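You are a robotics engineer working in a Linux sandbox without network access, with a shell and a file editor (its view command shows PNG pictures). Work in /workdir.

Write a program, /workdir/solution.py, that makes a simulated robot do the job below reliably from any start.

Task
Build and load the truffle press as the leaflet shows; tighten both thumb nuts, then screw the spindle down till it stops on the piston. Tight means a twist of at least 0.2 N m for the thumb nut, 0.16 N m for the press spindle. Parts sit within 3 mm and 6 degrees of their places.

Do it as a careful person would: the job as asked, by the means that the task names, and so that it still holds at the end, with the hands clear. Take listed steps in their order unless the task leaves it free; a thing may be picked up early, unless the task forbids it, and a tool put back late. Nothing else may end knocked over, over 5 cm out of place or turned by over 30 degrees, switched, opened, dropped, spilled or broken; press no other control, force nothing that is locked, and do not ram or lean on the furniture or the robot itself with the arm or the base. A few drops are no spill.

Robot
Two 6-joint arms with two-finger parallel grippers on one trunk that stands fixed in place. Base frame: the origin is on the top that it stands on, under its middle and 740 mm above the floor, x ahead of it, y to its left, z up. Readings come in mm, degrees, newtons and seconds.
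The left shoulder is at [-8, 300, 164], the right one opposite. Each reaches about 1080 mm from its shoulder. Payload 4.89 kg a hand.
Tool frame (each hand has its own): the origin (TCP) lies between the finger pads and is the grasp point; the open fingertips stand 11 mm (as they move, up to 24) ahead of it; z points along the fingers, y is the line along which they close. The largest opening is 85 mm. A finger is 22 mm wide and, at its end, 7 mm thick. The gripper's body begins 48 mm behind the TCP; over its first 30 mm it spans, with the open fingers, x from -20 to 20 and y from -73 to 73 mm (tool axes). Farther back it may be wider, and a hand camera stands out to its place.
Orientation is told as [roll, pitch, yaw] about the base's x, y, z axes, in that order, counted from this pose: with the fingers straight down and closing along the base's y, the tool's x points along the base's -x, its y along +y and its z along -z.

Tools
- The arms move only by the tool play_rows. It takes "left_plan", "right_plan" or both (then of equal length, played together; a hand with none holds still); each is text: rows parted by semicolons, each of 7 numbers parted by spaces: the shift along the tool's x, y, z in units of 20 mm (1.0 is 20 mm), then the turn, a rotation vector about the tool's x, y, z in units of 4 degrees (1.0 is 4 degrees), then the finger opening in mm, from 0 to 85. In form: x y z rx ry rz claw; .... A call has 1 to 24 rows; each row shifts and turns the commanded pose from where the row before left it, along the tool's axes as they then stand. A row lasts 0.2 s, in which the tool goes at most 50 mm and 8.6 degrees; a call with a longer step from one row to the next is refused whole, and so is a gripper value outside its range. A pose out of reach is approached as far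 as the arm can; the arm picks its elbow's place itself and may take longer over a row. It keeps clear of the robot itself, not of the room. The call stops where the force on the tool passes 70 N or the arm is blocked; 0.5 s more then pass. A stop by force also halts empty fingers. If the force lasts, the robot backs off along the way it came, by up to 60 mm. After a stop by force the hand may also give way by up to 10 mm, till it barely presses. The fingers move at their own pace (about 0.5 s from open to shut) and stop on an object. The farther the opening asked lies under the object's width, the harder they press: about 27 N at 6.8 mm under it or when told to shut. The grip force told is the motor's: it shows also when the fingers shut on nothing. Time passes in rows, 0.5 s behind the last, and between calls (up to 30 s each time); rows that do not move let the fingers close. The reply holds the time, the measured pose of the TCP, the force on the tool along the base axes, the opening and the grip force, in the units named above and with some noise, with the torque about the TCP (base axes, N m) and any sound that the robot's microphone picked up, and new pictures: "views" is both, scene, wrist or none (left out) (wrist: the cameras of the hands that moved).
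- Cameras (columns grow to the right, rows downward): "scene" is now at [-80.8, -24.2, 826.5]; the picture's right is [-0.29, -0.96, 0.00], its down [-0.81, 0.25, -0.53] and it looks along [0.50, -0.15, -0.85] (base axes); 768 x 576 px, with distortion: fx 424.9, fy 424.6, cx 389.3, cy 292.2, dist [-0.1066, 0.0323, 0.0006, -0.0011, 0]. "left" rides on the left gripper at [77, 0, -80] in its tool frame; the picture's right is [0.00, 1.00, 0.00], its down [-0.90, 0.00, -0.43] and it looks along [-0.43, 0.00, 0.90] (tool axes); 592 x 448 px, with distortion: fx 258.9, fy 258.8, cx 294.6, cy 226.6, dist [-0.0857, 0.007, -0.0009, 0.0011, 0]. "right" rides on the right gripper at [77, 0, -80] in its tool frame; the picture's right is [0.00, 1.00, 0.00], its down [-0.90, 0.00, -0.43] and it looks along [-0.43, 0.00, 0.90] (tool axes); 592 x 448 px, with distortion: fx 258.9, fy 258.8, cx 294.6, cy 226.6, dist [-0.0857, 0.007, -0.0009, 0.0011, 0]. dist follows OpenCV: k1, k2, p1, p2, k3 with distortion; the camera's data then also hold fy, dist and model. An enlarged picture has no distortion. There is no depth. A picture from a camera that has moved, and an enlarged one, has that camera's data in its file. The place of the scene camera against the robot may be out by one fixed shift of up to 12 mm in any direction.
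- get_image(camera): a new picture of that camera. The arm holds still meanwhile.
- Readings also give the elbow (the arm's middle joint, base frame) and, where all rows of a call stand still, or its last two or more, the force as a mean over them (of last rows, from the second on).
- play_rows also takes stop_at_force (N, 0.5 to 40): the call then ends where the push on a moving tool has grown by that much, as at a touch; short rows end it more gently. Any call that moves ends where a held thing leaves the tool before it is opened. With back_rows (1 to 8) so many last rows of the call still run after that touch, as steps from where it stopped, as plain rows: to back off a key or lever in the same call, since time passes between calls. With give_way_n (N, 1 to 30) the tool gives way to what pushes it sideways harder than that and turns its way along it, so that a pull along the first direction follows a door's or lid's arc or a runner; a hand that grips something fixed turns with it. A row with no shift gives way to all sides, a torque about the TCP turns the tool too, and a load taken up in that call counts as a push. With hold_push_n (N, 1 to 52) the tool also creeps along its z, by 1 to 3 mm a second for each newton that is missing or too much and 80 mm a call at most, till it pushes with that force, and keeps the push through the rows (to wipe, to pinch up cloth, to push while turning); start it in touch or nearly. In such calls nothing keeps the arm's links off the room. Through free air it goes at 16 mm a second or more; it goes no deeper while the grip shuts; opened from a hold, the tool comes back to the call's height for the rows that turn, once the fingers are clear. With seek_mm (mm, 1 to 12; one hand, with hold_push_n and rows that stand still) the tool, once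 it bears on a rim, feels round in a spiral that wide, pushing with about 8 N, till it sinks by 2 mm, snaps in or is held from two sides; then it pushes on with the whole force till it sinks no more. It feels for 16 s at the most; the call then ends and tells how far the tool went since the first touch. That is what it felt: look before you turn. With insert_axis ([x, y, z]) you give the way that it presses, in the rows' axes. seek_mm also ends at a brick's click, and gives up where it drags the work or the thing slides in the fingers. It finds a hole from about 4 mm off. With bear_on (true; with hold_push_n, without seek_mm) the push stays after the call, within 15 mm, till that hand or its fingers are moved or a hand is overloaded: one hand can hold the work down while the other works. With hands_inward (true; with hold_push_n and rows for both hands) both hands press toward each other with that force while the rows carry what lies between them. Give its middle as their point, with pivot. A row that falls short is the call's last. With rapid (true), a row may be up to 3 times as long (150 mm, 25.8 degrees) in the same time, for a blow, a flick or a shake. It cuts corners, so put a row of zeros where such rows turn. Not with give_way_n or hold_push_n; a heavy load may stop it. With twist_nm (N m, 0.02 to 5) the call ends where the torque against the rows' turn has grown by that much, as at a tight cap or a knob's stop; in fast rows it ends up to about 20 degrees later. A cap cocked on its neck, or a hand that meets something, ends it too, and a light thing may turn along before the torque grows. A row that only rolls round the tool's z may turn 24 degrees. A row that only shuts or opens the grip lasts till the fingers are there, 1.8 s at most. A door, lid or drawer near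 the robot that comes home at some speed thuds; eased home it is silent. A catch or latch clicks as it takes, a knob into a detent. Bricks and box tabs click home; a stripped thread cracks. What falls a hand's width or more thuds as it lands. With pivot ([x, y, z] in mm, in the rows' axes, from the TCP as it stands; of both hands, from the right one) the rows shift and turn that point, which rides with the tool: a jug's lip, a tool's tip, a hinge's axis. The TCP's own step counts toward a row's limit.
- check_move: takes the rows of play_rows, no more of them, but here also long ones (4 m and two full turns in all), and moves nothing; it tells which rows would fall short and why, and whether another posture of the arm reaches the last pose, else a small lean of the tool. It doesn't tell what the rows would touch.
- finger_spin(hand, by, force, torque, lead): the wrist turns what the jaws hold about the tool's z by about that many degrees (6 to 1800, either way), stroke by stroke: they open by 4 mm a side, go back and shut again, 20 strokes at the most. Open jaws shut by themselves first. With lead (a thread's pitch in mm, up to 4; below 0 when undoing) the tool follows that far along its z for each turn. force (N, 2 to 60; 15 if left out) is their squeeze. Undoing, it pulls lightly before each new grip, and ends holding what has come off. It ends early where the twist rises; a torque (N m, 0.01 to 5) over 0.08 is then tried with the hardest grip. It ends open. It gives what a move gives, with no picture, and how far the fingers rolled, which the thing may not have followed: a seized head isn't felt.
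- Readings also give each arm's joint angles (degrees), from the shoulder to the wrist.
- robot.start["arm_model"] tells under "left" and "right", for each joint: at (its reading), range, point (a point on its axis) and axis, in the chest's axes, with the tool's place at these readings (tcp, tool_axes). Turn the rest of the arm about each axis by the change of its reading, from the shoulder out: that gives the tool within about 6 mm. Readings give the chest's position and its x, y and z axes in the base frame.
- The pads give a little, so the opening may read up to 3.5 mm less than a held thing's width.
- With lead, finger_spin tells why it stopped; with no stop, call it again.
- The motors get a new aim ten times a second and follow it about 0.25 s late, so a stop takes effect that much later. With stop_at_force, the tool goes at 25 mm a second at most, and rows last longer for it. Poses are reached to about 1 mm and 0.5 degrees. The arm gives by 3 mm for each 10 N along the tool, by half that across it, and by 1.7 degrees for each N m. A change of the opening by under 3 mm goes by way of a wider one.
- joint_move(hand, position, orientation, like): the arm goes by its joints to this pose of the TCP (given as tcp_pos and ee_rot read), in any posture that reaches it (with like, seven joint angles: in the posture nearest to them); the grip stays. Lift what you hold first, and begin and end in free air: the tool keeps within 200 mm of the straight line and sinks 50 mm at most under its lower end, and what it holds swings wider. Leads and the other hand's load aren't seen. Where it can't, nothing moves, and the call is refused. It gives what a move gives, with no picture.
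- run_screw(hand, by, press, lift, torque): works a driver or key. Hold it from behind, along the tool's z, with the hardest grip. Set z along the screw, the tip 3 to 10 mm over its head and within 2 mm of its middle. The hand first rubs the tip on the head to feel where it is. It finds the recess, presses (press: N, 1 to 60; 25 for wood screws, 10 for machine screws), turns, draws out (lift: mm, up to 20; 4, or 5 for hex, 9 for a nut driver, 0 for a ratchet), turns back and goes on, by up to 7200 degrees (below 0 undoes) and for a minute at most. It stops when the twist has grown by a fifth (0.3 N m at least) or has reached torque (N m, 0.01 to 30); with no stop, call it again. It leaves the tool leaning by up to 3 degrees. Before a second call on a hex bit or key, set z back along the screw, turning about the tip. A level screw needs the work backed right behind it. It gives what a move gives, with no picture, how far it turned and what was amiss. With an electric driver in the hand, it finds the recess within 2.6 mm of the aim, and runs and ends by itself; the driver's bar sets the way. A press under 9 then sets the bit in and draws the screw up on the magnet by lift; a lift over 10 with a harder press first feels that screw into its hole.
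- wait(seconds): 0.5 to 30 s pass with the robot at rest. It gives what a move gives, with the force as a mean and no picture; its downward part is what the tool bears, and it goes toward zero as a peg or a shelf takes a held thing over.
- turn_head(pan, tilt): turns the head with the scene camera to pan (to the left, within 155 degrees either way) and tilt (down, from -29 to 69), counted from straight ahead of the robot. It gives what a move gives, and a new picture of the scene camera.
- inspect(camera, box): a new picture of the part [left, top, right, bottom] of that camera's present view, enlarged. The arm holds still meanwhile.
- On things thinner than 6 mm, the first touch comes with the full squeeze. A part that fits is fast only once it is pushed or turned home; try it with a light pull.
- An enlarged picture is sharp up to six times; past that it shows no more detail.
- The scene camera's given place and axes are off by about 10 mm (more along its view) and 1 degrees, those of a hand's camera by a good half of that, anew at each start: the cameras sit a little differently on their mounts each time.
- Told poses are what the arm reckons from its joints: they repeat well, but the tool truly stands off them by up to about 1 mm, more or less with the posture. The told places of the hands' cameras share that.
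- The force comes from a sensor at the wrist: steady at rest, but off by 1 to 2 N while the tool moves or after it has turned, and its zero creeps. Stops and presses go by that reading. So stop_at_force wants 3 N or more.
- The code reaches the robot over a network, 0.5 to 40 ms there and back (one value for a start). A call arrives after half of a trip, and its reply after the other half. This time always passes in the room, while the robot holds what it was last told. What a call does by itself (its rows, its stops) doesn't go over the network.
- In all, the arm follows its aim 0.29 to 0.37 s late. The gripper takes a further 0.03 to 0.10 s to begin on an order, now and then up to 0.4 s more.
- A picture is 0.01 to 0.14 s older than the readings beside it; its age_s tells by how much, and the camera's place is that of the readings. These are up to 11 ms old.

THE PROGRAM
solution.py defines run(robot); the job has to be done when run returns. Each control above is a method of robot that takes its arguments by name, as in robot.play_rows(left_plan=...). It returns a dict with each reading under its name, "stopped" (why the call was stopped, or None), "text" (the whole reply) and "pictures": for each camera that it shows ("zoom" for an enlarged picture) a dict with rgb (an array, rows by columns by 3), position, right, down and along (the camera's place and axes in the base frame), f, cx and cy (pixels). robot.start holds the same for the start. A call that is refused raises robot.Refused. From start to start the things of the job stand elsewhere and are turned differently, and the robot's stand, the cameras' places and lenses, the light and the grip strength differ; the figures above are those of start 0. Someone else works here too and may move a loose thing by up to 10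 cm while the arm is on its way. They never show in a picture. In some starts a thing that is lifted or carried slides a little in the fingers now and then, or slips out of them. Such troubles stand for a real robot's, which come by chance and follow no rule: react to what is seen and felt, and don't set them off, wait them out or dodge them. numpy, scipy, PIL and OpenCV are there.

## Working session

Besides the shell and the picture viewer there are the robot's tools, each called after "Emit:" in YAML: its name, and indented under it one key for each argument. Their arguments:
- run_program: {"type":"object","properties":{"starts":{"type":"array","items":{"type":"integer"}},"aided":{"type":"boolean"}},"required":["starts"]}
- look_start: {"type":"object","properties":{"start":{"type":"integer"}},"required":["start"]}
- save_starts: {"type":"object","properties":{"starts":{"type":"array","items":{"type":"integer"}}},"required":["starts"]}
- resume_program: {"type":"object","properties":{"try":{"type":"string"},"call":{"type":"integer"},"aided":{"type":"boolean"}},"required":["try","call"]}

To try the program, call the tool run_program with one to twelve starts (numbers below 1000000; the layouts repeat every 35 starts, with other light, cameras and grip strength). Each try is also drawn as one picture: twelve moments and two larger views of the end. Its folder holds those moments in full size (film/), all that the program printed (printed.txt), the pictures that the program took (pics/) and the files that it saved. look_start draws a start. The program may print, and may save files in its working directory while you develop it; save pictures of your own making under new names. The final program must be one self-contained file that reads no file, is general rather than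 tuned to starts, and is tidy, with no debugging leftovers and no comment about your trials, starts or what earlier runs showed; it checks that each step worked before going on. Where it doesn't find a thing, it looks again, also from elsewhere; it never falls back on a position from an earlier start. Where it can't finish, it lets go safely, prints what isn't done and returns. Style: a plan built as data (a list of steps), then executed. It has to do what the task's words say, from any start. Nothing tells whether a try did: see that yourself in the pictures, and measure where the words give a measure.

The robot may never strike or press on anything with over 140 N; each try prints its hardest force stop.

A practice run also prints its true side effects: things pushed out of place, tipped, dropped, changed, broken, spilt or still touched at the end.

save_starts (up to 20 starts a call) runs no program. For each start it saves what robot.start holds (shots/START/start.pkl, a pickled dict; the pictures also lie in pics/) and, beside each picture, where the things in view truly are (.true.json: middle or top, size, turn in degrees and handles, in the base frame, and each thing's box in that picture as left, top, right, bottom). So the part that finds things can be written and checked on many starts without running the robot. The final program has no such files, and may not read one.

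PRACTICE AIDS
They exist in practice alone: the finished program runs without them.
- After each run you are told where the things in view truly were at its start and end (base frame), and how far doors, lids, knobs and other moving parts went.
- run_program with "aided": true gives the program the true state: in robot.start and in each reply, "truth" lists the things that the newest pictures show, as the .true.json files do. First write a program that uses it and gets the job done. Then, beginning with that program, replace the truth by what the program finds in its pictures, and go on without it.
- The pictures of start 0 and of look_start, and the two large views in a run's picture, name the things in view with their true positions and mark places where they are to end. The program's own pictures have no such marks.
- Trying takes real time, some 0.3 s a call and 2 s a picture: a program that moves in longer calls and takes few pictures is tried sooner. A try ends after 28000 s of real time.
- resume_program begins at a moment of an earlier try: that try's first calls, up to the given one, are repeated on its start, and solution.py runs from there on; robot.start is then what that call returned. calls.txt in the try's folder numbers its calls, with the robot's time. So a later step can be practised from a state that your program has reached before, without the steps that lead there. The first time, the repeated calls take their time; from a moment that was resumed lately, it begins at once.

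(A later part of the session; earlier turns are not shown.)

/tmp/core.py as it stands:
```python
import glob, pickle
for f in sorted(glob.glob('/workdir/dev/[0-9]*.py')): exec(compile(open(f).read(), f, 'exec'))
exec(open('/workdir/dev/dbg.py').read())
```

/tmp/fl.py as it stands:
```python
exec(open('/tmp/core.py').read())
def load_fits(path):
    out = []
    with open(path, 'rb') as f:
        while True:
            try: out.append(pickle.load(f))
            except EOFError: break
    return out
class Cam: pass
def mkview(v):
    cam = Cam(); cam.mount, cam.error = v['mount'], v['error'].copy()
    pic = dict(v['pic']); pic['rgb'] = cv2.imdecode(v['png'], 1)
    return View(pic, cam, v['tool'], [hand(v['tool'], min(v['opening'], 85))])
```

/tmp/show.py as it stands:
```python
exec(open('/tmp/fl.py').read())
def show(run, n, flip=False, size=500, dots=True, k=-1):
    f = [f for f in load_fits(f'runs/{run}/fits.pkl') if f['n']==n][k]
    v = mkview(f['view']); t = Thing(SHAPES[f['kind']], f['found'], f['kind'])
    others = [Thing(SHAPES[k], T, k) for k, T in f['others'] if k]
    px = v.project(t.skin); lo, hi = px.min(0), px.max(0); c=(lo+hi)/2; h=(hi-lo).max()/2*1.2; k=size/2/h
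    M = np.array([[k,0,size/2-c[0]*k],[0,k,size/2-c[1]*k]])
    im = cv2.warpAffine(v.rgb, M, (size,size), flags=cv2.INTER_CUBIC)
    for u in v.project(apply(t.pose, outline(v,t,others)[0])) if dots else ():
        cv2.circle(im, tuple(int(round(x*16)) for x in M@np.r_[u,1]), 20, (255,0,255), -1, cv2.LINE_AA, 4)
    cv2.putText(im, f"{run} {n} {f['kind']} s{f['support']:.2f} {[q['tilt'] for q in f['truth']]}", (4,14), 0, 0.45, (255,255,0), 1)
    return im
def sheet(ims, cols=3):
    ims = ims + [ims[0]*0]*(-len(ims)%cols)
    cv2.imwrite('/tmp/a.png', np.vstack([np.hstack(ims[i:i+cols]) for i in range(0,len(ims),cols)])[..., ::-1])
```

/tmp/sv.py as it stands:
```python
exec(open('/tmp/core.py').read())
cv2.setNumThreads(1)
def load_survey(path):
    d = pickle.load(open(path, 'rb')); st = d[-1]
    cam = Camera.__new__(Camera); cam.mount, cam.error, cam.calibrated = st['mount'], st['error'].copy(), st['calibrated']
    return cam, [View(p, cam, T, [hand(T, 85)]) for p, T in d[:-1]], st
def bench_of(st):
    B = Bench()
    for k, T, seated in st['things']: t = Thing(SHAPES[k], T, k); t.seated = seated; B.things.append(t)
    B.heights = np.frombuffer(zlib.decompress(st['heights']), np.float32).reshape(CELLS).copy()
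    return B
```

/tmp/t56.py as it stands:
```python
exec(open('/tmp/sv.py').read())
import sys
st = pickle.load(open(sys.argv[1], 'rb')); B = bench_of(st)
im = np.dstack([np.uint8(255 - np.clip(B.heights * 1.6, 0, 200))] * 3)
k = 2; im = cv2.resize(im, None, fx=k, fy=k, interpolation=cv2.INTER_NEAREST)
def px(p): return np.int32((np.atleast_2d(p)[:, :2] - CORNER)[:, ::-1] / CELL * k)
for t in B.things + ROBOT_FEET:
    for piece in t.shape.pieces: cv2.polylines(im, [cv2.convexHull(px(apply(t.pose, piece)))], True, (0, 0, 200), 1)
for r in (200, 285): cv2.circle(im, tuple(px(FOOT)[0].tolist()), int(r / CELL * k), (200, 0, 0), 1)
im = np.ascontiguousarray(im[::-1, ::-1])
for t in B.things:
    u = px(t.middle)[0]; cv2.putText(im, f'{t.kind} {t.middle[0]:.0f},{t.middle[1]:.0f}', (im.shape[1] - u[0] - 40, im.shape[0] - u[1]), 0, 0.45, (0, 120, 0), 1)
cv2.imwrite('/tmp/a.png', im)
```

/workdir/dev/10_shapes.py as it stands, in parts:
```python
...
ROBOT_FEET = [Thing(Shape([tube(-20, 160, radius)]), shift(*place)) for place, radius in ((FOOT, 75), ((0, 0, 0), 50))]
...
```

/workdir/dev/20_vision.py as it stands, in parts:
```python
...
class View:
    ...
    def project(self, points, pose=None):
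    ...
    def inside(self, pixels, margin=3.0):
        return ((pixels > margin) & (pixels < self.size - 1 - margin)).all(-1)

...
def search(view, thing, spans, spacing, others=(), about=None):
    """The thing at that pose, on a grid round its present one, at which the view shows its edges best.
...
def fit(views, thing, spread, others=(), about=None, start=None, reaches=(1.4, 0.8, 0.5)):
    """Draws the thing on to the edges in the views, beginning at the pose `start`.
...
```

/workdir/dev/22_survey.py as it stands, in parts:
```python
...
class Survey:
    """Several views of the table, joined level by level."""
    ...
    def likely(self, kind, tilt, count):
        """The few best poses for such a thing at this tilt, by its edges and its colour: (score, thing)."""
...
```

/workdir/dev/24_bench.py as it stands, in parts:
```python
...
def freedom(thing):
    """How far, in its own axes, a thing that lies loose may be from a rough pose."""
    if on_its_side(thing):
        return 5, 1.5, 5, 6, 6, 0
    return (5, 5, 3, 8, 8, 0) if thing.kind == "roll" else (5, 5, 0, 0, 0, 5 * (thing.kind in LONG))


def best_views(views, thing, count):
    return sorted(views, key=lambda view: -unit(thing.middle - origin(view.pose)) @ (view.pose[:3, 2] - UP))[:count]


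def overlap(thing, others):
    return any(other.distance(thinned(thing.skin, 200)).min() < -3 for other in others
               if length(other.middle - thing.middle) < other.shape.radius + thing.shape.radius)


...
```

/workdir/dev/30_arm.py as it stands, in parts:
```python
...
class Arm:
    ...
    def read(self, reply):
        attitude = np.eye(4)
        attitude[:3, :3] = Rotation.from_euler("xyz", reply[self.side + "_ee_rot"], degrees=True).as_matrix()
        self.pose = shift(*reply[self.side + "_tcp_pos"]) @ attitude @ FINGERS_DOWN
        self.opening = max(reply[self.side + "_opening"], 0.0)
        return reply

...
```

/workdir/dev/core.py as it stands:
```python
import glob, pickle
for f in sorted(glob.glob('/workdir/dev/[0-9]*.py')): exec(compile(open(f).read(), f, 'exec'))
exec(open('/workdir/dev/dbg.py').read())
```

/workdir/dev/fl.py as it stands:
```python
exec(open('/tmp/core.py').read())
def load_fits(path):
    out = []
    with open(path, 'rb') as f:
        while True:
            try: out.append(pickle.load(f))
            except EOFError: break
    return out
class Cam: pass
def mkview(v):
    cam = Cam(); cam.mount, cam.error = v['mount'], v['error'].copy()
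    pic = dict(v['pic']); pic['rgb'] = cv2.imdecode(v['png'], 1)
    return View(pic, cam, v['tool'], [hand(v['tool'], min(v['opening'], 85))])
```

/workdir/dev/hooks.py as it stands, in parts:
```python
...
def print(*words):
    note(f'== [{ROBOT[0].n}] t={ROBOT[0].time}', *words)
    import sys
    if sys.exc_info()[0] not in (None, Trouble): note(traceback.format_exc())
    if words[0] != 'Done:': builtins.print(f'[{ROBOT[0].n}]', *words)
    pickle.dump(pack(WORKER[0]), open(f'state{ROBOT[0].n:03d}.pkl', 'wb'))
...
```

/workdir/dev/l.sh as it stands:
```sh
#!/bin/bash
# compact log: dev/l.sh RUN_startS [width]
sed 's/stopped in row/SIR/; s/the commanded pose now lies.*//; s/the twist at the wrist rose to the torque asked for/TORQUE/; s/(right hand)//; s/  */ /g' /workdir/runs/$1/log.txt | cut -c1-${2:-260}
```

```bash
cd /workdir; dev/l.sh 034_start50 300 | sed -E 's/ M\[[^]]*\]//' | awk '/Done: first thumb nut on/{p=1} p' | grep -vE "play_r[0-9]+ \[[^]]* 3[23][0-9]\.[0-9]\]" | head -44 | cut -c1-230
```

```text
== [262] t=452.8 Done: first thumb nut on its stud
 [264] 454.2 play_r1 [316.2 -345.2 287.6] [-0.3 0.6 -7.9] F[-0.5 -0.7 0.1] o37.8 g0.1 
 [265] 456.0 play_r6 [316.4 -344.2 287.3] [0.0 0.0 -7.9] F[-0.2 -1.2 -0.4] o49.6 g0.1 
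 FIT[267] nut s0.80 d[-0.16 0.85 0. 0. 0. -0. ] at [ 316.58 -343.22 185.4 0. 0. 2.11] err [0.58 0.78 0.4 ] true tilt 0 yaw -108.0
 [269] 457.7 play_r4 [316.4 -343.7 234.1] [0.0 0.1 -7.9] F[-0.6 -0.7 -0.5] o49.6 g0.1 
 [270] 459.7 play_r7 {'stop_at_force': 6} [316.8 -343.8 212.1] [0.0 0.1 -7.9] F[0.3 -0.2 0.5] o49.6 g0.0 
 [271] 460.9 play_r2 [316.8 -344.2 212.3] [-0.2 0.0 -7.9] F[0.6 0.2 0.9] o27.5 g22.0 
 [272] 521.1 finger1 {'by': 900 'force': 15 'torque': 0.3 'lead': 0.8} [316.2 -344.4 209.4] [-0.1 -0.2 -7.6] F[-0.1 0.0 0.8] o41.6 g0.0 fingers rolled: 900.0 | strokes: 7
 [273] 581.9 finger1 {'by': 900 'force': 15 'torque': 0.3 'lead': 0.8} [315.1 -344.3 206.2] [0.7 -0.7 -8.5] F[-0.3 0.1 0.5] o41.3 g0.0 fingers rolled: 900.0 | strokes: 7
 [274] 616.8 finger1 {'by': 900 'force': 15 'torque': 0.3 'lead': 0.8} [314.3 -343.9 205.0] [0.7 0.1 -39.8] F[0.0 -2.0 0.1] o41.3 g0.1 fingers rolled: 365.0 | strokes: 5 | stopped: TORQUE
 [275] 618.0 play_r2 [314.2 -343.9 205.1] [0.6 0.1 -39.8] F[0.2 -1.4 -0.4] o27.2 g22.0 
 [276] 619.4 play_r24 {'twist_nm': 0.3} [314.2 -343.8 205.1] [0.5 0.1 -40.2] F[-0.4 0.2 0.3] o27.2 g21.2 SIR 4 : the torque grew by the amount asked; the commanded pose is now the measured one
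 [277] 620.6 play_r2 [314.2 -343.8 205.0] [0.5 0.1 -40.2] F[0.1 0.1 -0.2] o41.3 g0.0 
 [278] 622.6 play_r7 [313.8 -343.6 249.9] [0.5 0.1 -40.2] F[-0.4 0.2 0.2] o41.3 g0.1 
 [280] 628.3 play_r23 [316.5 -343.8 244.5] [-0.2 -0.1 102.1] F[1.0 5.5 4.1] o22.4 g0.2 
 [282] 629.5 play_r2 [316.5 -343.8 244.5] [-0.2 -0.1 102.1] F[0.6 5.3 4.3] o0.0 g16.0 
 [283] 632.6 play_r15 {'stop_at_force': 4} [316.8 -343.7 219.8] [-0.1 -0.1 102.1] F[-0.6 -0.4 1.2] o0.0 g16.0 SIR 13 : TOUCH; 
 [284] 634.4 play_r6 [316.2 -343.5 249.6] [-0.2 -0.1 102.1] F[-0.7 -0.1 0.0] o0.0 g16.5 
== [284] t=634.4 Done: first thumb nut tight
 [286] 643.1 play_r24 [270.0 -423.1 249.7] [-23.8 6.6 -86.4] F[-1.7 -6.5 -5.3] o49.6 g0.0 
 [287] 648.5 play_r24 [238.5 -463.1 84.9] [0.3 -40.0 159.8] F[-1.4 -7.4 -8.2] o49.6 g0.1 
 FIT[289] nut s0.91 d[-0.85 -0.55 0. 0. 0. 0. ] at [ 184.11 -443.86 0. 0. 0. -0.31] err [-1.89 0.14 0. ] true tilt 0 yaw 57.0
 FIT[289] nut s0.47 d[-8.39 -1.9 0. 0. 0. -0. ] at [ 176.59 -441.37 16. 180. 0. -0.31] err [-9.41 2.63 0. ] true tilt 0 yaw 57.0
 [291] 650.2 play_r4 [207.0 -452.7 45.1] [0.3 -40.0 159.8] F[-1.3 -7.2 -7.6] o49.6 g0.1 
 [292] 652.2 play_r7 {'stop_at_force': 6} [192.4 -446.9 27.3] [0.3 -40.0 159.8] F[0.6 -0.8 0.1] o49.6 g0.1 
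 [293] 653.5 play_r2 [192.4 -446.9 27.1] [0.3 -40.0 159.3] F[0.2 -0.7 0.3] o27.5 g22.0 
 [294] 656.0 play_r10 [237.2 -463.0 84.2] [0.3 -40.0 159.3] F[-0.7 -0.3 -0.7] o27.5 g21.9 
 [296] 662.4 play_r24 [289.6 -240.6 241.9] [0.4 -38.0 -64.6] F[1.4 0.5 -0.1] o27.5 g21.5 
 [297] 665.2 play_r11 [274.4 -203.3 102.3] [-0.1 -39.8 -49.8] F[1.6 1.6 1.4] o27.5 g21.6 
 [298] 668.6 play_r14 {'stop_at_force': 8} [274.2 -203.0 42.2] [-0.1 -39.8 -49.8] F[-0.5 0.1 -0.4] o27.5 g21.8 
 [299] 670.9 play_r11 {'stop_at_force': 4} [274.2 -203.0 26.9] [-0.1 -39.8 -49.8] F[0.2 0.8 0.4] o27.2 g21.5 SIR 9 : TOUCH; 
 [300] 672.0 play_r2 [274.2 -203.0 26.9] [-0.1 -39.8 -49.8] F[0.2 0.7 0.1] o37.8 g0.0 
 [301] 674.1 play_r7 [273.8 -203.2 71.8] [-0.1 -39.8 -49.8] F[0.1 0.1 -1.1] o37.8 g0.1 
 [303] 675.5 play_r1 [273.6 -203.4 101.7] [-0.1 -39.8 -49.8] F[-0.2 -0.6 0.0] o37.8 g0.0 
 [304] 679.7 play_r18 [279.6 -209.4 101.8] [0.4 -0.1 -139.8] F[-1.6 -2.7 -0.5] o49.6 g0.1 
 FIT[306] nut s0.86 d[ 0.55 -0.41 0. 0. 0. -0. ] at [ 279.31 -210.04 0. 0. 0. -140. ] err [-0.69 -1.04 -0. ] true tilt 0 yaw -153.0
 FIT[306] nut s0.46 d[ 2.04 0.26 0. 0. -0. 0. ] at [ 278.27 -211.12 16. 180. 0. -140. ] err [-1.73 -2.12 -0. ] true tilt 0 yaw -153.0
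 [308] 681.5 play_r4 [278.8 -209.6 48.3] [0.1 0.2 -140.2] F[-1.7 -2.9 0.8] o49.6 g0.0 
 [309] 683.5 play_r7 {'stop_at_force': 6} [279.3 -209.8 27.1] [0.1 0.2 -140.2] F[0.0 0.4 -0.8] o49.6 g0.0 
 [310] 684.7 play_r2 [279.2 -209.9 26.8] [0.1 0.2 -140.2] F[0.4 0.1 -0.6] o27.2 g21.3 
 [312] 690.8 play_r24 [403.1 -314.5 234.0] [0.0 0.0 -10.9] F[0.8 5.4 1.0] o27.2 g22.1 
 [313] 693.0 play_r8 [419.4 -340.1 233.9] [-0.3 0.0 12.2] F[1.3 6.4 3.5] o27.2 g22.2 
 FIT[314] nut inhand s0.93 d[ 0.58 0.44 -1. -1.07 -0.42 -0. ] at [ 418.85 -339.39 207.91 0.77 -0.42 12.2 ] err [-0.18 0.49 0.91] true tilt 2 yaw -1.0
 FIT[315] crossbar s0.76 d[-1.7 0.99 0. 0. 0. 0.76] at [ 367. -341.22 166. 0. 0. 2.87] err [0. 0.78 0. ] true tilt 0 yaw -177.0
```

```bash
cd /workdir; dev/l.sh 034_start50 600 | grep -E "SURVEY|FIT.*spindle|Trouble" | sed -E 's/cam \[[^]]*\]//' | cut -c1-250 | tail -28; python3 /tmp/t56.py runs/034_start50/state409.pkl
```

```text
== [474] t=1442.3 Trouble: the hand can't get at the spindle
 SURVEY[505] 10 views 8s  frame [ 370 -343 95]; stand [ 410 -475 20]; spindle [277 -2 48] t180
 FIT[510] spindle s0.25 d[-0.84 3.56 0. 0. 0. 0. ] at [276.42 -5.49 95. 180. 0. 0. ] err [-232.45 362.51 25.5 ] true tilt 88 yaw -96.0
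 FIT[510] spindle s0.41 d[ 1.14 8.12 -8.14 -3.78 -1.34 0. ] at [278.4 -10.05 103.14 176.22 1.34 -0.04] err [-231.58 354.83 33.76] true tilt 88 yaw -96.0
 FIT[510] spindle s0.28 d[8.65 8.18 0. 0. 0. 0. ] at [285.9 6.25 0. -0. 0. 0. ] err [-222.96 374.25 25.5 ] true tilt 88 yaw -96.0
 SURVEY[553] 10 views 5s  frame [ 369 -343 95]; stand [ 410 -475 20]
 SURVEY[573] 16 views 8s  frame [ 369 -343 95]; stand [ 410 -475 20]
== [573] t=1618.2 Trouble: the spindle is not to be seen
 SURVEY[606] 10 views 6s  frame [ 369 -343 95]; stand [ 410 -475 20]
 SURVEY[626] 16 views 9s  frame [ 369 -343 95]; stand [ 410 -475 20]
 FIT[630] spindle s0.26 d[ 1.3 -1.14 -5.73 -0.5 0.74 -0. ] at [ 370.35 -344.06 159.77 -0.5 0.74 0.54] err [-137.91 24.37 185.26] true tilt 88 yaw -96.0
 FIT[630] spindle s0.28 d[-3.46 3.1 -3.1 8.86 3.6 -0. ] at [ 365.55 -339.86 162.4 8.87 3.59 0.83] err [-140.27 20.86 187.23] true tilt 88 yaw -96.0
== [630] t=1716.9 Trouble: the spindle is not to be seen
 SURVEY[663] 10 views 7s  frame [ 371 -343 95]; stand [ 410 -475 20]
 SURVEY[683] 16 views 9s  frame [ 371 -343 95]; stand [ 410 -475 20]
 FIT[687] spindle s0.25 d[-0.15 0.06 2.51 -0.93 0.59 -0. ] at [ 370.66 -342.47 168.01 -0.93 0.59 0.62] err [-137.72 26.31 193.5 ] true tilt 88 yaw -96.0
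 FIT[687] spindle s0.28 d[-2.4 1.25 0.17 0.9 3.14 -0. ] at [ 368.4 -341.3 165.67 0.9 3.14 0.65] err [-137.86 25.99 191.09] true tilt 88 yaw -96.0
== [687] t=1812.6 Trouble: the spindle is not to be seen
 SURVEY[720] 10 views 6s  frame [ 370 -343 95]; stand [ 410 -475 20]
 SURVEY[740] 16 views 9s  frame [ 369 -343 95]; stand [ 410 -475 20]
 FIT[744] spindle s0.25 d[ 2.47 2.12 -2.05 -0.27 0.85 0. ] at [ 371.73 -341.04 163.45 -0.27 0.85 0.48] err [-136.43 27.2 188.95] true tilt 88 yaw -96.0
 FIT[744] spindle s0.26 d[-0.87 3.05 -3.78 -0.35 3.9 0. ] at [ 368.39 -340.14 161.72 -0.35 3.9 0.47] err [-137.26 28.18 187.1 ] true tilt 88 yaw -96.0
== [744] t=1910.0 Trouble: the spindle is not to be seen
 SURVEY[777] 10 views 7s  frame [ 369 -343 95]; stand [ 410 -475 20]
 SURVEY[797] 16 views 9s  frame [ 369 -343 95]; stand [ 410 -475 20]
 FIT[801] spindle s0.17 d[ 1.22 -1.88 14.06 -0.19 -1. 0. ] at [ 370.4 -345.19 179.56 -0.19 -1. -0.08] err [-139.3 22.96 205.05] true tilt 88 yaw -96.0
 FIT[801] spindle s0.26 d[-3.66 4.39 -4.08 10.19 6.73 0. ] at [ 365.53 -338.92 161.42 10.24 6.69 0.52] err [-137.81 20.68 185.83] true tilt 88 yaw -96.0
== [801] t=2008.1 Trouble: the spindle is not to be seen
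```

View /tmp/a.png

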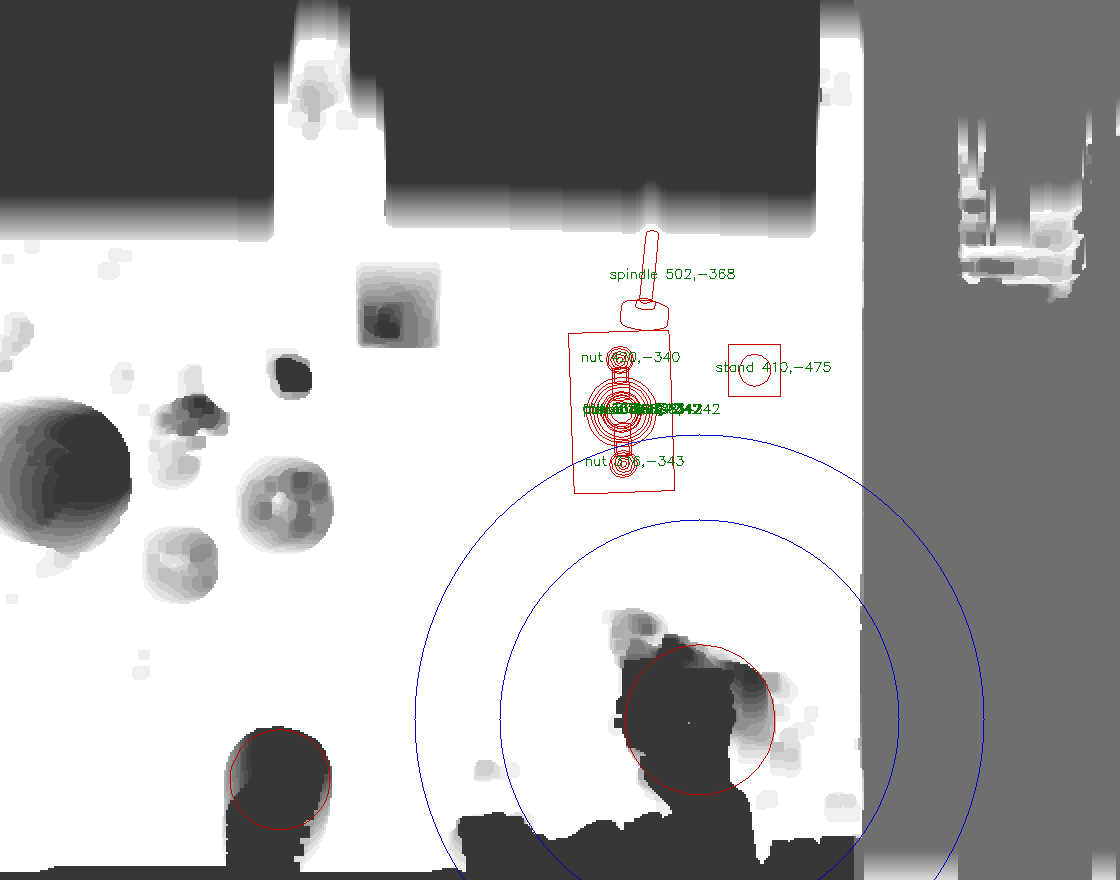

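```bash
cd /workdir; dev/l.sh 034_start50 300 | sed -E 's/ M\[[^]]*\]//' | awk '/Done: second thumb nut on/{p=1} p' | grep -vE "play_r[0-9]+ \[[^]]* 3[23][0-9]\.[0-9]\]" | head -36 | cut -c1-200 | grep -vE "play_r[0-9] \[" ; dev/l.sh 034_start88 500 | awk '/\[499\]/{p=1} p' | grep -E "SURVEY|FIT|Trouble" | sed -E 's/cam \[[^]]*\]//' | cut -c1-220 | head -12; cat > /tmp/t76.py <<'EOF'
exec(open('/tmp/show.py').read())
sheet([show('034_start88',538,k=0), show('034_start88',538,k=0,dots=False), show('034_start88',597,k=0), show('034_start88',597,k=0,dots=False)], 2)
EOF
python3 /tmp/t76.py
```

```text
== [322] t=702.6 Done: second thumb nut on its stud
 FIT[327] nut s0.80 d[ 0.73 -0.33 0. 0. 0. 0. ] at [ 419.69 -338.9 185.4 0. 0. 2.87] err [0.69 1.1 0.4 ] true tilt 0 yaw -1.0
 [330] 709.5 play_r7 {'stop_at_force': 6} [420.0 -338.5 212.2] [0.1 -0.2 3.0] F[0.2 0.0 0.4] o49.6 g0.0 
 [332] 770.7 finger1 {'by': 900 'force': 15 'torque': 0.3 'lead': 0.8} [419.8 -339.5 210.4] [0.2 -0.7 2.3] F[0.1 -0.1 -0.3] o41.9 g0.1 fingers rolled: 900.0 | strokes: 7
 [333] 830.9 finger1 {'by': 900 'force': 15 'torque': 0.3 'lead': 0.8} [419.2 -340.1 208.3] [1.1 -0.7 1.9] F[-0.8 -0.8 -0.7] o41.9 g0.1 fingers rolled: 900.0 | strokes: 7
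 [334] 865.6 finger1 {'by': 900 'force': 15 'torque': 0.3 'lead': 0.8} [419.2 -339.9 207.6] [1.1 -0.3 -24.7] F[-0.5 -2.0 -1.6] o41.9 g0.1 fingers rolled: 364.0 | strokes: 5 | stopped: TORQUE
 [336] 875.8 play_r24 {'twist_nm': 0.3} [419.1 -339.8 207.6] [1.2 -0.2 -30.4] F[-0.4 -0.5 0.9] o28.2 g21.7 
 [337] 942.1 finger1 {'by': 900 'force': 15 'torque': 0.3 'lead': 0.8} [420.9 -341.1 207.5] [0.5 0.3 -57.1] F[-0.3 -1.5 -0.1] o42.2 g0.0 fingers rolled: 617.0 | strokes: 8
 [338] 970.6 finger1 {'by': 900 'force': 15 'torque': 0.3 'lead': 0.8} [420.0 -340.7 207.3] [0.3 0.1 -61.5] F[-1.0 -1.2 -0.2] o41.6 g0.0 fingers rolled: 219.0 | strokes: 4 | stopped: TORQUE
 [340] 980.4 play_r24 {'twist_nm': 0.3} [419.9 -340.3 207.3] [0.1 0.0 -67.1] F[1.1 -1.3 0.2] o27.5 g21.6 
 [341] 1062.4 finger1 {'by': 900 'force': 15 'torque': 0.3 'lead': 0.8} [420.9 -340.6 204.9] [0.1 0.9 -96.8] F[0.0 -1.5 -1.3] o42.2 g0.1 fingers rolled: 652.0 | strokes: 11
== [343] t=1065.4 Trouble: the nut does not get tight
 SURVEY[377] 10 views 8s cam [ 0.81 -3.83 -2.84 0.41 -0.67 -0.29] frame [ 368 -342 95]; stand [ 410 -475 20]; spindle [ 502 -368 13] t74
 [379] 1122.3 play_r15 [420.4 -339.8 262.9] [-0.1 0.2 2.1] F[0.0 2.1 2.6] o50.6 g0.0 
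 FIT[381] nut s0.78 d[ 0.22 -0.32 -0.01 -0.14 0.07 0. ] at [ 420.16 -340.11 182.69 -0.14 0.07 2.02] err [-0.83 0.91 2.69] true tilt 0 yaw -48.0
 [383] 1127.2 play_r18 [420.0 -339.7 246.5] [0.0 0.1 102.2] F[1.8 5.5 5.4] o22.4 g0.0 
 [386] 1131.5 play_r15 {'stop_at_force': 4} [420.7 -340.1 219.6] [0.1 0.1 102.2] F[-0.4 0.2 0.9] o0.0 g11.9 SIR 13 : TOUCH; 
 [390] 1138.9 play_r18 [420.3 -339.9 284.7] [0.1 -0.1 1.9] F[-0.5 -3.9 -3.3] o49.6 g0.0 
 FIT[392] nut s0.80 d[ 0.21 -0.41 0. 0. 0. 0. ] at [ 420.15 -340.2 182.69 0. 0. 2.02] err [-0.85 0.8 2.69] true tilt 0 yaw -48.0
 [395] 1142.6 play_r7 {'stop_at_force': 6} [419.5 -340.1 209.6] [0.1 -0.1 1.9] F[-0.4 -0.4 -0.6] o49.3 g0.0 
 [397] 1207.6 finger1 {'by': 900 'force': 15 'torque': 0.3 'lead': 0.8} [420.8 -340.1 209.6] [-0.1 -0.6 -65.1] F[-0.2 -3.2 -3.2] o41.6 g0.2 fingers rolled: 629.0 | strokes: 7
 [398] 1272.0 finger1 {'by': 900 'force': 15 'torque': 0.3 'lead': 0.8} [421.5 -341.5 209.2] [-0.3 -0.7 -36.3] F[-0.2 -2.5 -2.2] o41.6 g0.1 fingers rolled: 327.0 | strokes: 9
 [399] 1333.4 finger1 {'by': 900 'force': 15 'torque': 0.3 'lead': 0.8} [421.2 -341.4 208.4] [-0.7 -0.6 19.5] F[0.0 0.2 -0.5] o41.6 g0.0 fingers rolled: 303.0 | strokes: 9 | stopped: TORQUE
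== [499] t=1116.2 Trouble: what the hand held has slipped out
 SURVEY[533] 10 views 12s  frame [ 515 -210 95]; stand [ 460 -425 20]; spindle [ 522 -485 16] t77; nut [ 547 -645 14] t86
 FIT[538] nut s0.31 d[-5.26 3.15 2.07 17.02 -2.81 0. ] at [ 541.2 -650.11 17.09 103.17 0.2 86.26] err [ 342.97 -219.62 1.27] true tilt 90 yaw -121.0
== [538] t=1187.8 Trouble: the nut is not where it should be
 SURVEY[573] 10 views 12s  frame [ 514 -211 95]; stand [ 461 -425 20]; spindle [ 522 -485 15] t76
 SURVEY[592] 16 views 17s  frame [ 514 -211 95]; stand [ 461 -425 20]; spindle [ 524 -486 16] t78; nut [ 585 -644 13] t82
 FIT[597] nut s0.33 d[-0.66 -2.15 8.42 -8.93 0.59 -0. ] at [ 584.01 -643.74 10.44 72.64 0.16 -89.03] err [ 50.38 -382.88 -175.17] true tilt 0 yaw -145.0
== [597] t=1311.3 Trouble: the nut is not where it should be
 SURVEY[631] 10 views 12s  frame [ 514 -211 95]; stand [ 460 -425 20]; spindle [ 522 -485 15] t76
 SURVEY[650] 16 views 16s  frame [ 514 -210 95]; stand [ 461 -425 20]; spindle [ 522 -486 16] t77
 FIT[655] nut s0.63 d[ -2.28 0.78 -14.34 -0.01 0.35 -0. ] at [ 502.27 -162.26 168.36 -0.01 0.35 103.23] err [-23.74 98.78 -11.64] true tilt 0 yaw -145.0
== [661] t=1432.7 Trouble: the nut is not to be seen
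```

View /tmp/a.png

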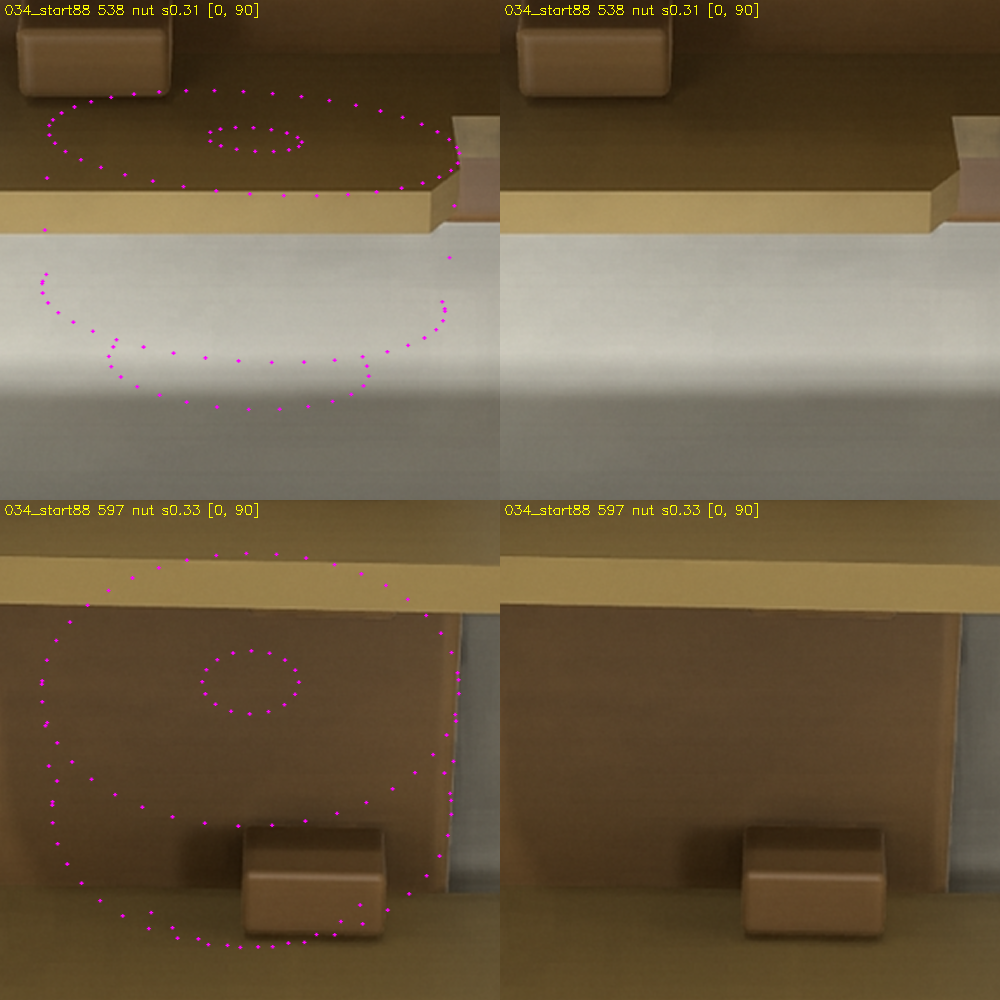

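```bash
cd /workdir; for d in runs/0{26,30,32,34}_start*; do python3 - "$d" <<'EOF'
import re,sys
L=[l for l in open(sys.argv[1]+'/log.txt') if re.match(r'\s+\[\d+\] [\d.]+ (play|fing)',l)]
def M(l): return float(re.search(r'M\[[^\]]* (\S+)\]',l)[1])
out=[]
for i,l in enumerate(L):
    if 'twist_nm' in l: out.append(f"g{re.search(r' g([\d.]+)',l)[1]} open{M(L[i-2]):+.2f} shut{M(L[i-1])-M(L[i-2]):+.2f} end{M(l)-M(L[i-2]):+.2f} {'ok' if 'torque grew' in l else 'NO'}")
if out: print(sys.argv[1][5:], ' | '.join(out))
EOF
done; cat > /tmp/t77.py <<'EOF'
exec(open('/tmp/sv.py').read())
import sys
cam, views, st = load_survey(sys.argv[1]); B = bench_of(st); B.things = B.press
S = Survey(views); kind = sys.argv[2]
for tilt in map(int, sys.argv[3].split(',')):
    for score, th in S.likely(kind, tilt, 6):
        f = fit(best_views(views, th, 4), th, freedom(th), B.press, th.pose @ th.shape.belly, reaches=(3, 1.6, 1))
        print(tilt, np.round(th.middle), f'{score:.2f} x {f.support:.2f} = {score*f.support:.3f}', overlap(th, B.things+ROBOT_FEET))
if len(sys.argv)>4:
    p = np.array([float(x) for x in sys.argv[4].split(',')]); ims=[]
    for v in views:
        u = v.project(p)
        if v.inside(u): ims.append(cv2.resize(cv2.getRectSubPix(v.rgb,(60,60),tuple(map(float,u))),(300,300),interpolation=cv2.INTER_CUBIC))
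    ims += [ims[0]*0]*(-len(ims)%4); cv2.imwrite('/tmp/a.png', np.vstack([np.hstack(ims[i:i+4]) for i in range(0,len(ims),4)])[...,::-1])
EOF
python3 /tmp/t77.py runs/034_start88/survey592.pkl nut 0,90,180 206,-431,14
```

```text
026_start12 g29.2 open-0.01 shut-0.07 end-0.05 ok | g28.8 open+0.05 shut+0.01 end+0.00 ok | g28.5 open+0.03 shut+0.00 end-0.13 ok
026_start13 g40.5 open+0.00 shut-0.09 end-0.05 ok
026_start5 g34.7 open-0.04 shut+0.02 end+0.08 ok | g34.8 open-0.03 shut-0.02 end+0.00 ok | g34.9 open-0.10 shut-0.01 end-0.01 ok
026_start6 g22.1 open-0.02 shut+0.02 end+0.07 ok | g21.9 open-0.02 shut-0.02 end+0.00 ok | g21.8 open-0.04 shut+0.00 end-0.06 ok
026_start8 g30.1 open+0.18 shut+0.07 end-0.19 ok | g29.5 open+0.19 shut-0.05 end-0.18 ok | g29.5 open+0.13 shut+0.00 end-0.09 ok
030_start1 g31.0 open-0.17 shut+0.05 end+0.20 ok | g30.5 open-0.19 shut-0.03 end+0.18 ok | g30.9 open-0.12 shut+0.00 end+0.01 ok
030_start11 g27.0 open-0.28 shut-0.02 end+0.30 ok | g27.0 open-0.08 shut+0.03 end+0.42 NO | g26.5 open-0.01 shut+0.17 end-0.06 ok | g26.5 open-0.17 shut-0.01 end+0.07 ok
030_start13 g40.7 open+0.00 shut+0.06 end+0.07 ok | g40.7 open+0.00 shut-0.03 end+0.02 ok | g41.4 open-0.02 shut+0.00 end-0.07 ok
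030_start14 g36.6 open-0.20 shut+0.03 end+0.23 ok | g36.7 open-0.18 shut-0.05 end+0.20 ok | g36.6 open-0.16 shut+0.00 end+0.20 ok
030_start16 g21.8 open-0.10 shut+0.03 end+0.06 ok | g21.7 open-0.08 shut-0.01 end+0.09 ok | g21.6 open-0.06 shut+0.02 end-0.05 ok
030_start17 g34.6 open+0.04 shut-0.01 end-0.06 ok | g34.7 open-0.01 shut+0.04 end+0.04 ok | g35.1 open+0.03 shut+0.01 end-0.12 ok
032_start13 g40.4 open+0.00 shut-0.07 end-0.02 ok | g41.4 open-0.01 shut+0.14 end+0.06 ok | g40.5 open-0.01 shut+0.00 end+0.05 ok
034_start36 g36.8 open+0.00 shut+0.03 end+0.00 ok | g37.1 open+0.01 shut+0.10 end-0.11 ok | g36.8 open+0.00 shut-0.01 end-0.09 ok
034_start48 g31.8 open-0.01 shut+0.04 end+0.06 ok | g31.5 open+0.01 shut+0.09 end-0.01 ok | g31.6 open-0.08 shut+0.01 end-0.06 ok
034_start50 g21.2 open+0.01 shut-0.08 end-0.06 ok | g21.7 open+0.00 shut+0.04 end+0.13 NO | g21.6 open+0.05 shut+0.03 end+0.19 NO | g21.8 open+0.00 shut+0.10 end+0.07 ok
034_start74 g20.3 open+0.00 shut+0.02 end-0.02 ok | g20.4 open-0.02 shut+0.09 end-0.03 ok | g20.4 open+0.02 shut-0.01 end-0.14 ok
034_start88 g22.6 open-0.17 shut+0.06 end+0.36 NO | g23.1 open+0.11 shut+0.05 end-0.12 ok
034_start89 g41.3 open+0.03 shut+0.03 end+0.35 NO | g42.0 open+0.02 shut+0.14 end-0.13 ok | g41.6 open+0.02 shut-0.11 end+0.09 ok | g41.6 open+0.07 shut-0.01 end-0.21 ok
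0 [ 582. -642.    8.] 0.25 x 0.22 = 0.054 False
0 [ 650. -640.    8.] 0.24 x 0.26 = 0.063 False
0 [ 618. -684.    8.] 0.24 x 0.17 = 0.041 False
0 [ 652. -680.    8.] 0.24 x 0.25 = 0.058 False
0 [ 716. -642.    8.] 0.23 x 0.29 = 0.067 False
0 [ 652. -746.    8.] 0.23 x 0.34 = 0.077 False
90 [ 586. -682.   14.] 0.43 x 0.31 = 0.136 False
90 [ 586. -644.   14.] 0.42 x 0.38 = 0.160 False
90 [ 554. -690.   14.] 0.41 x 0.30 = 0.123 False
90 [ 554. -644.   14.] 0.40 x 0.40 = 0.161 False
90 [ 718. -658.   14.] 0.40 x 0.30 = 0.120 False
90 [ 620. -650.   14.] 0.39 x 0.32 = 0.124 False
180 [ 688. -742.    8.] 0.23 x 0.25 = 0.056 False
180 [ 584. -642.    8.] 0.22 x 0.29 = 0.064 False
180 [ 622. -686.    8.] 0.22 x 0.18 = 0.040 False
180 [ 656. -746.    8.] 0.22 x 0.28 = 0.062 False
180 [ 656. -682.    8.] 0.22 x 0.17 = 0.037 False
180 [ 588. -738.    8.] 0.21 x 0.25 = 0.054 False
```

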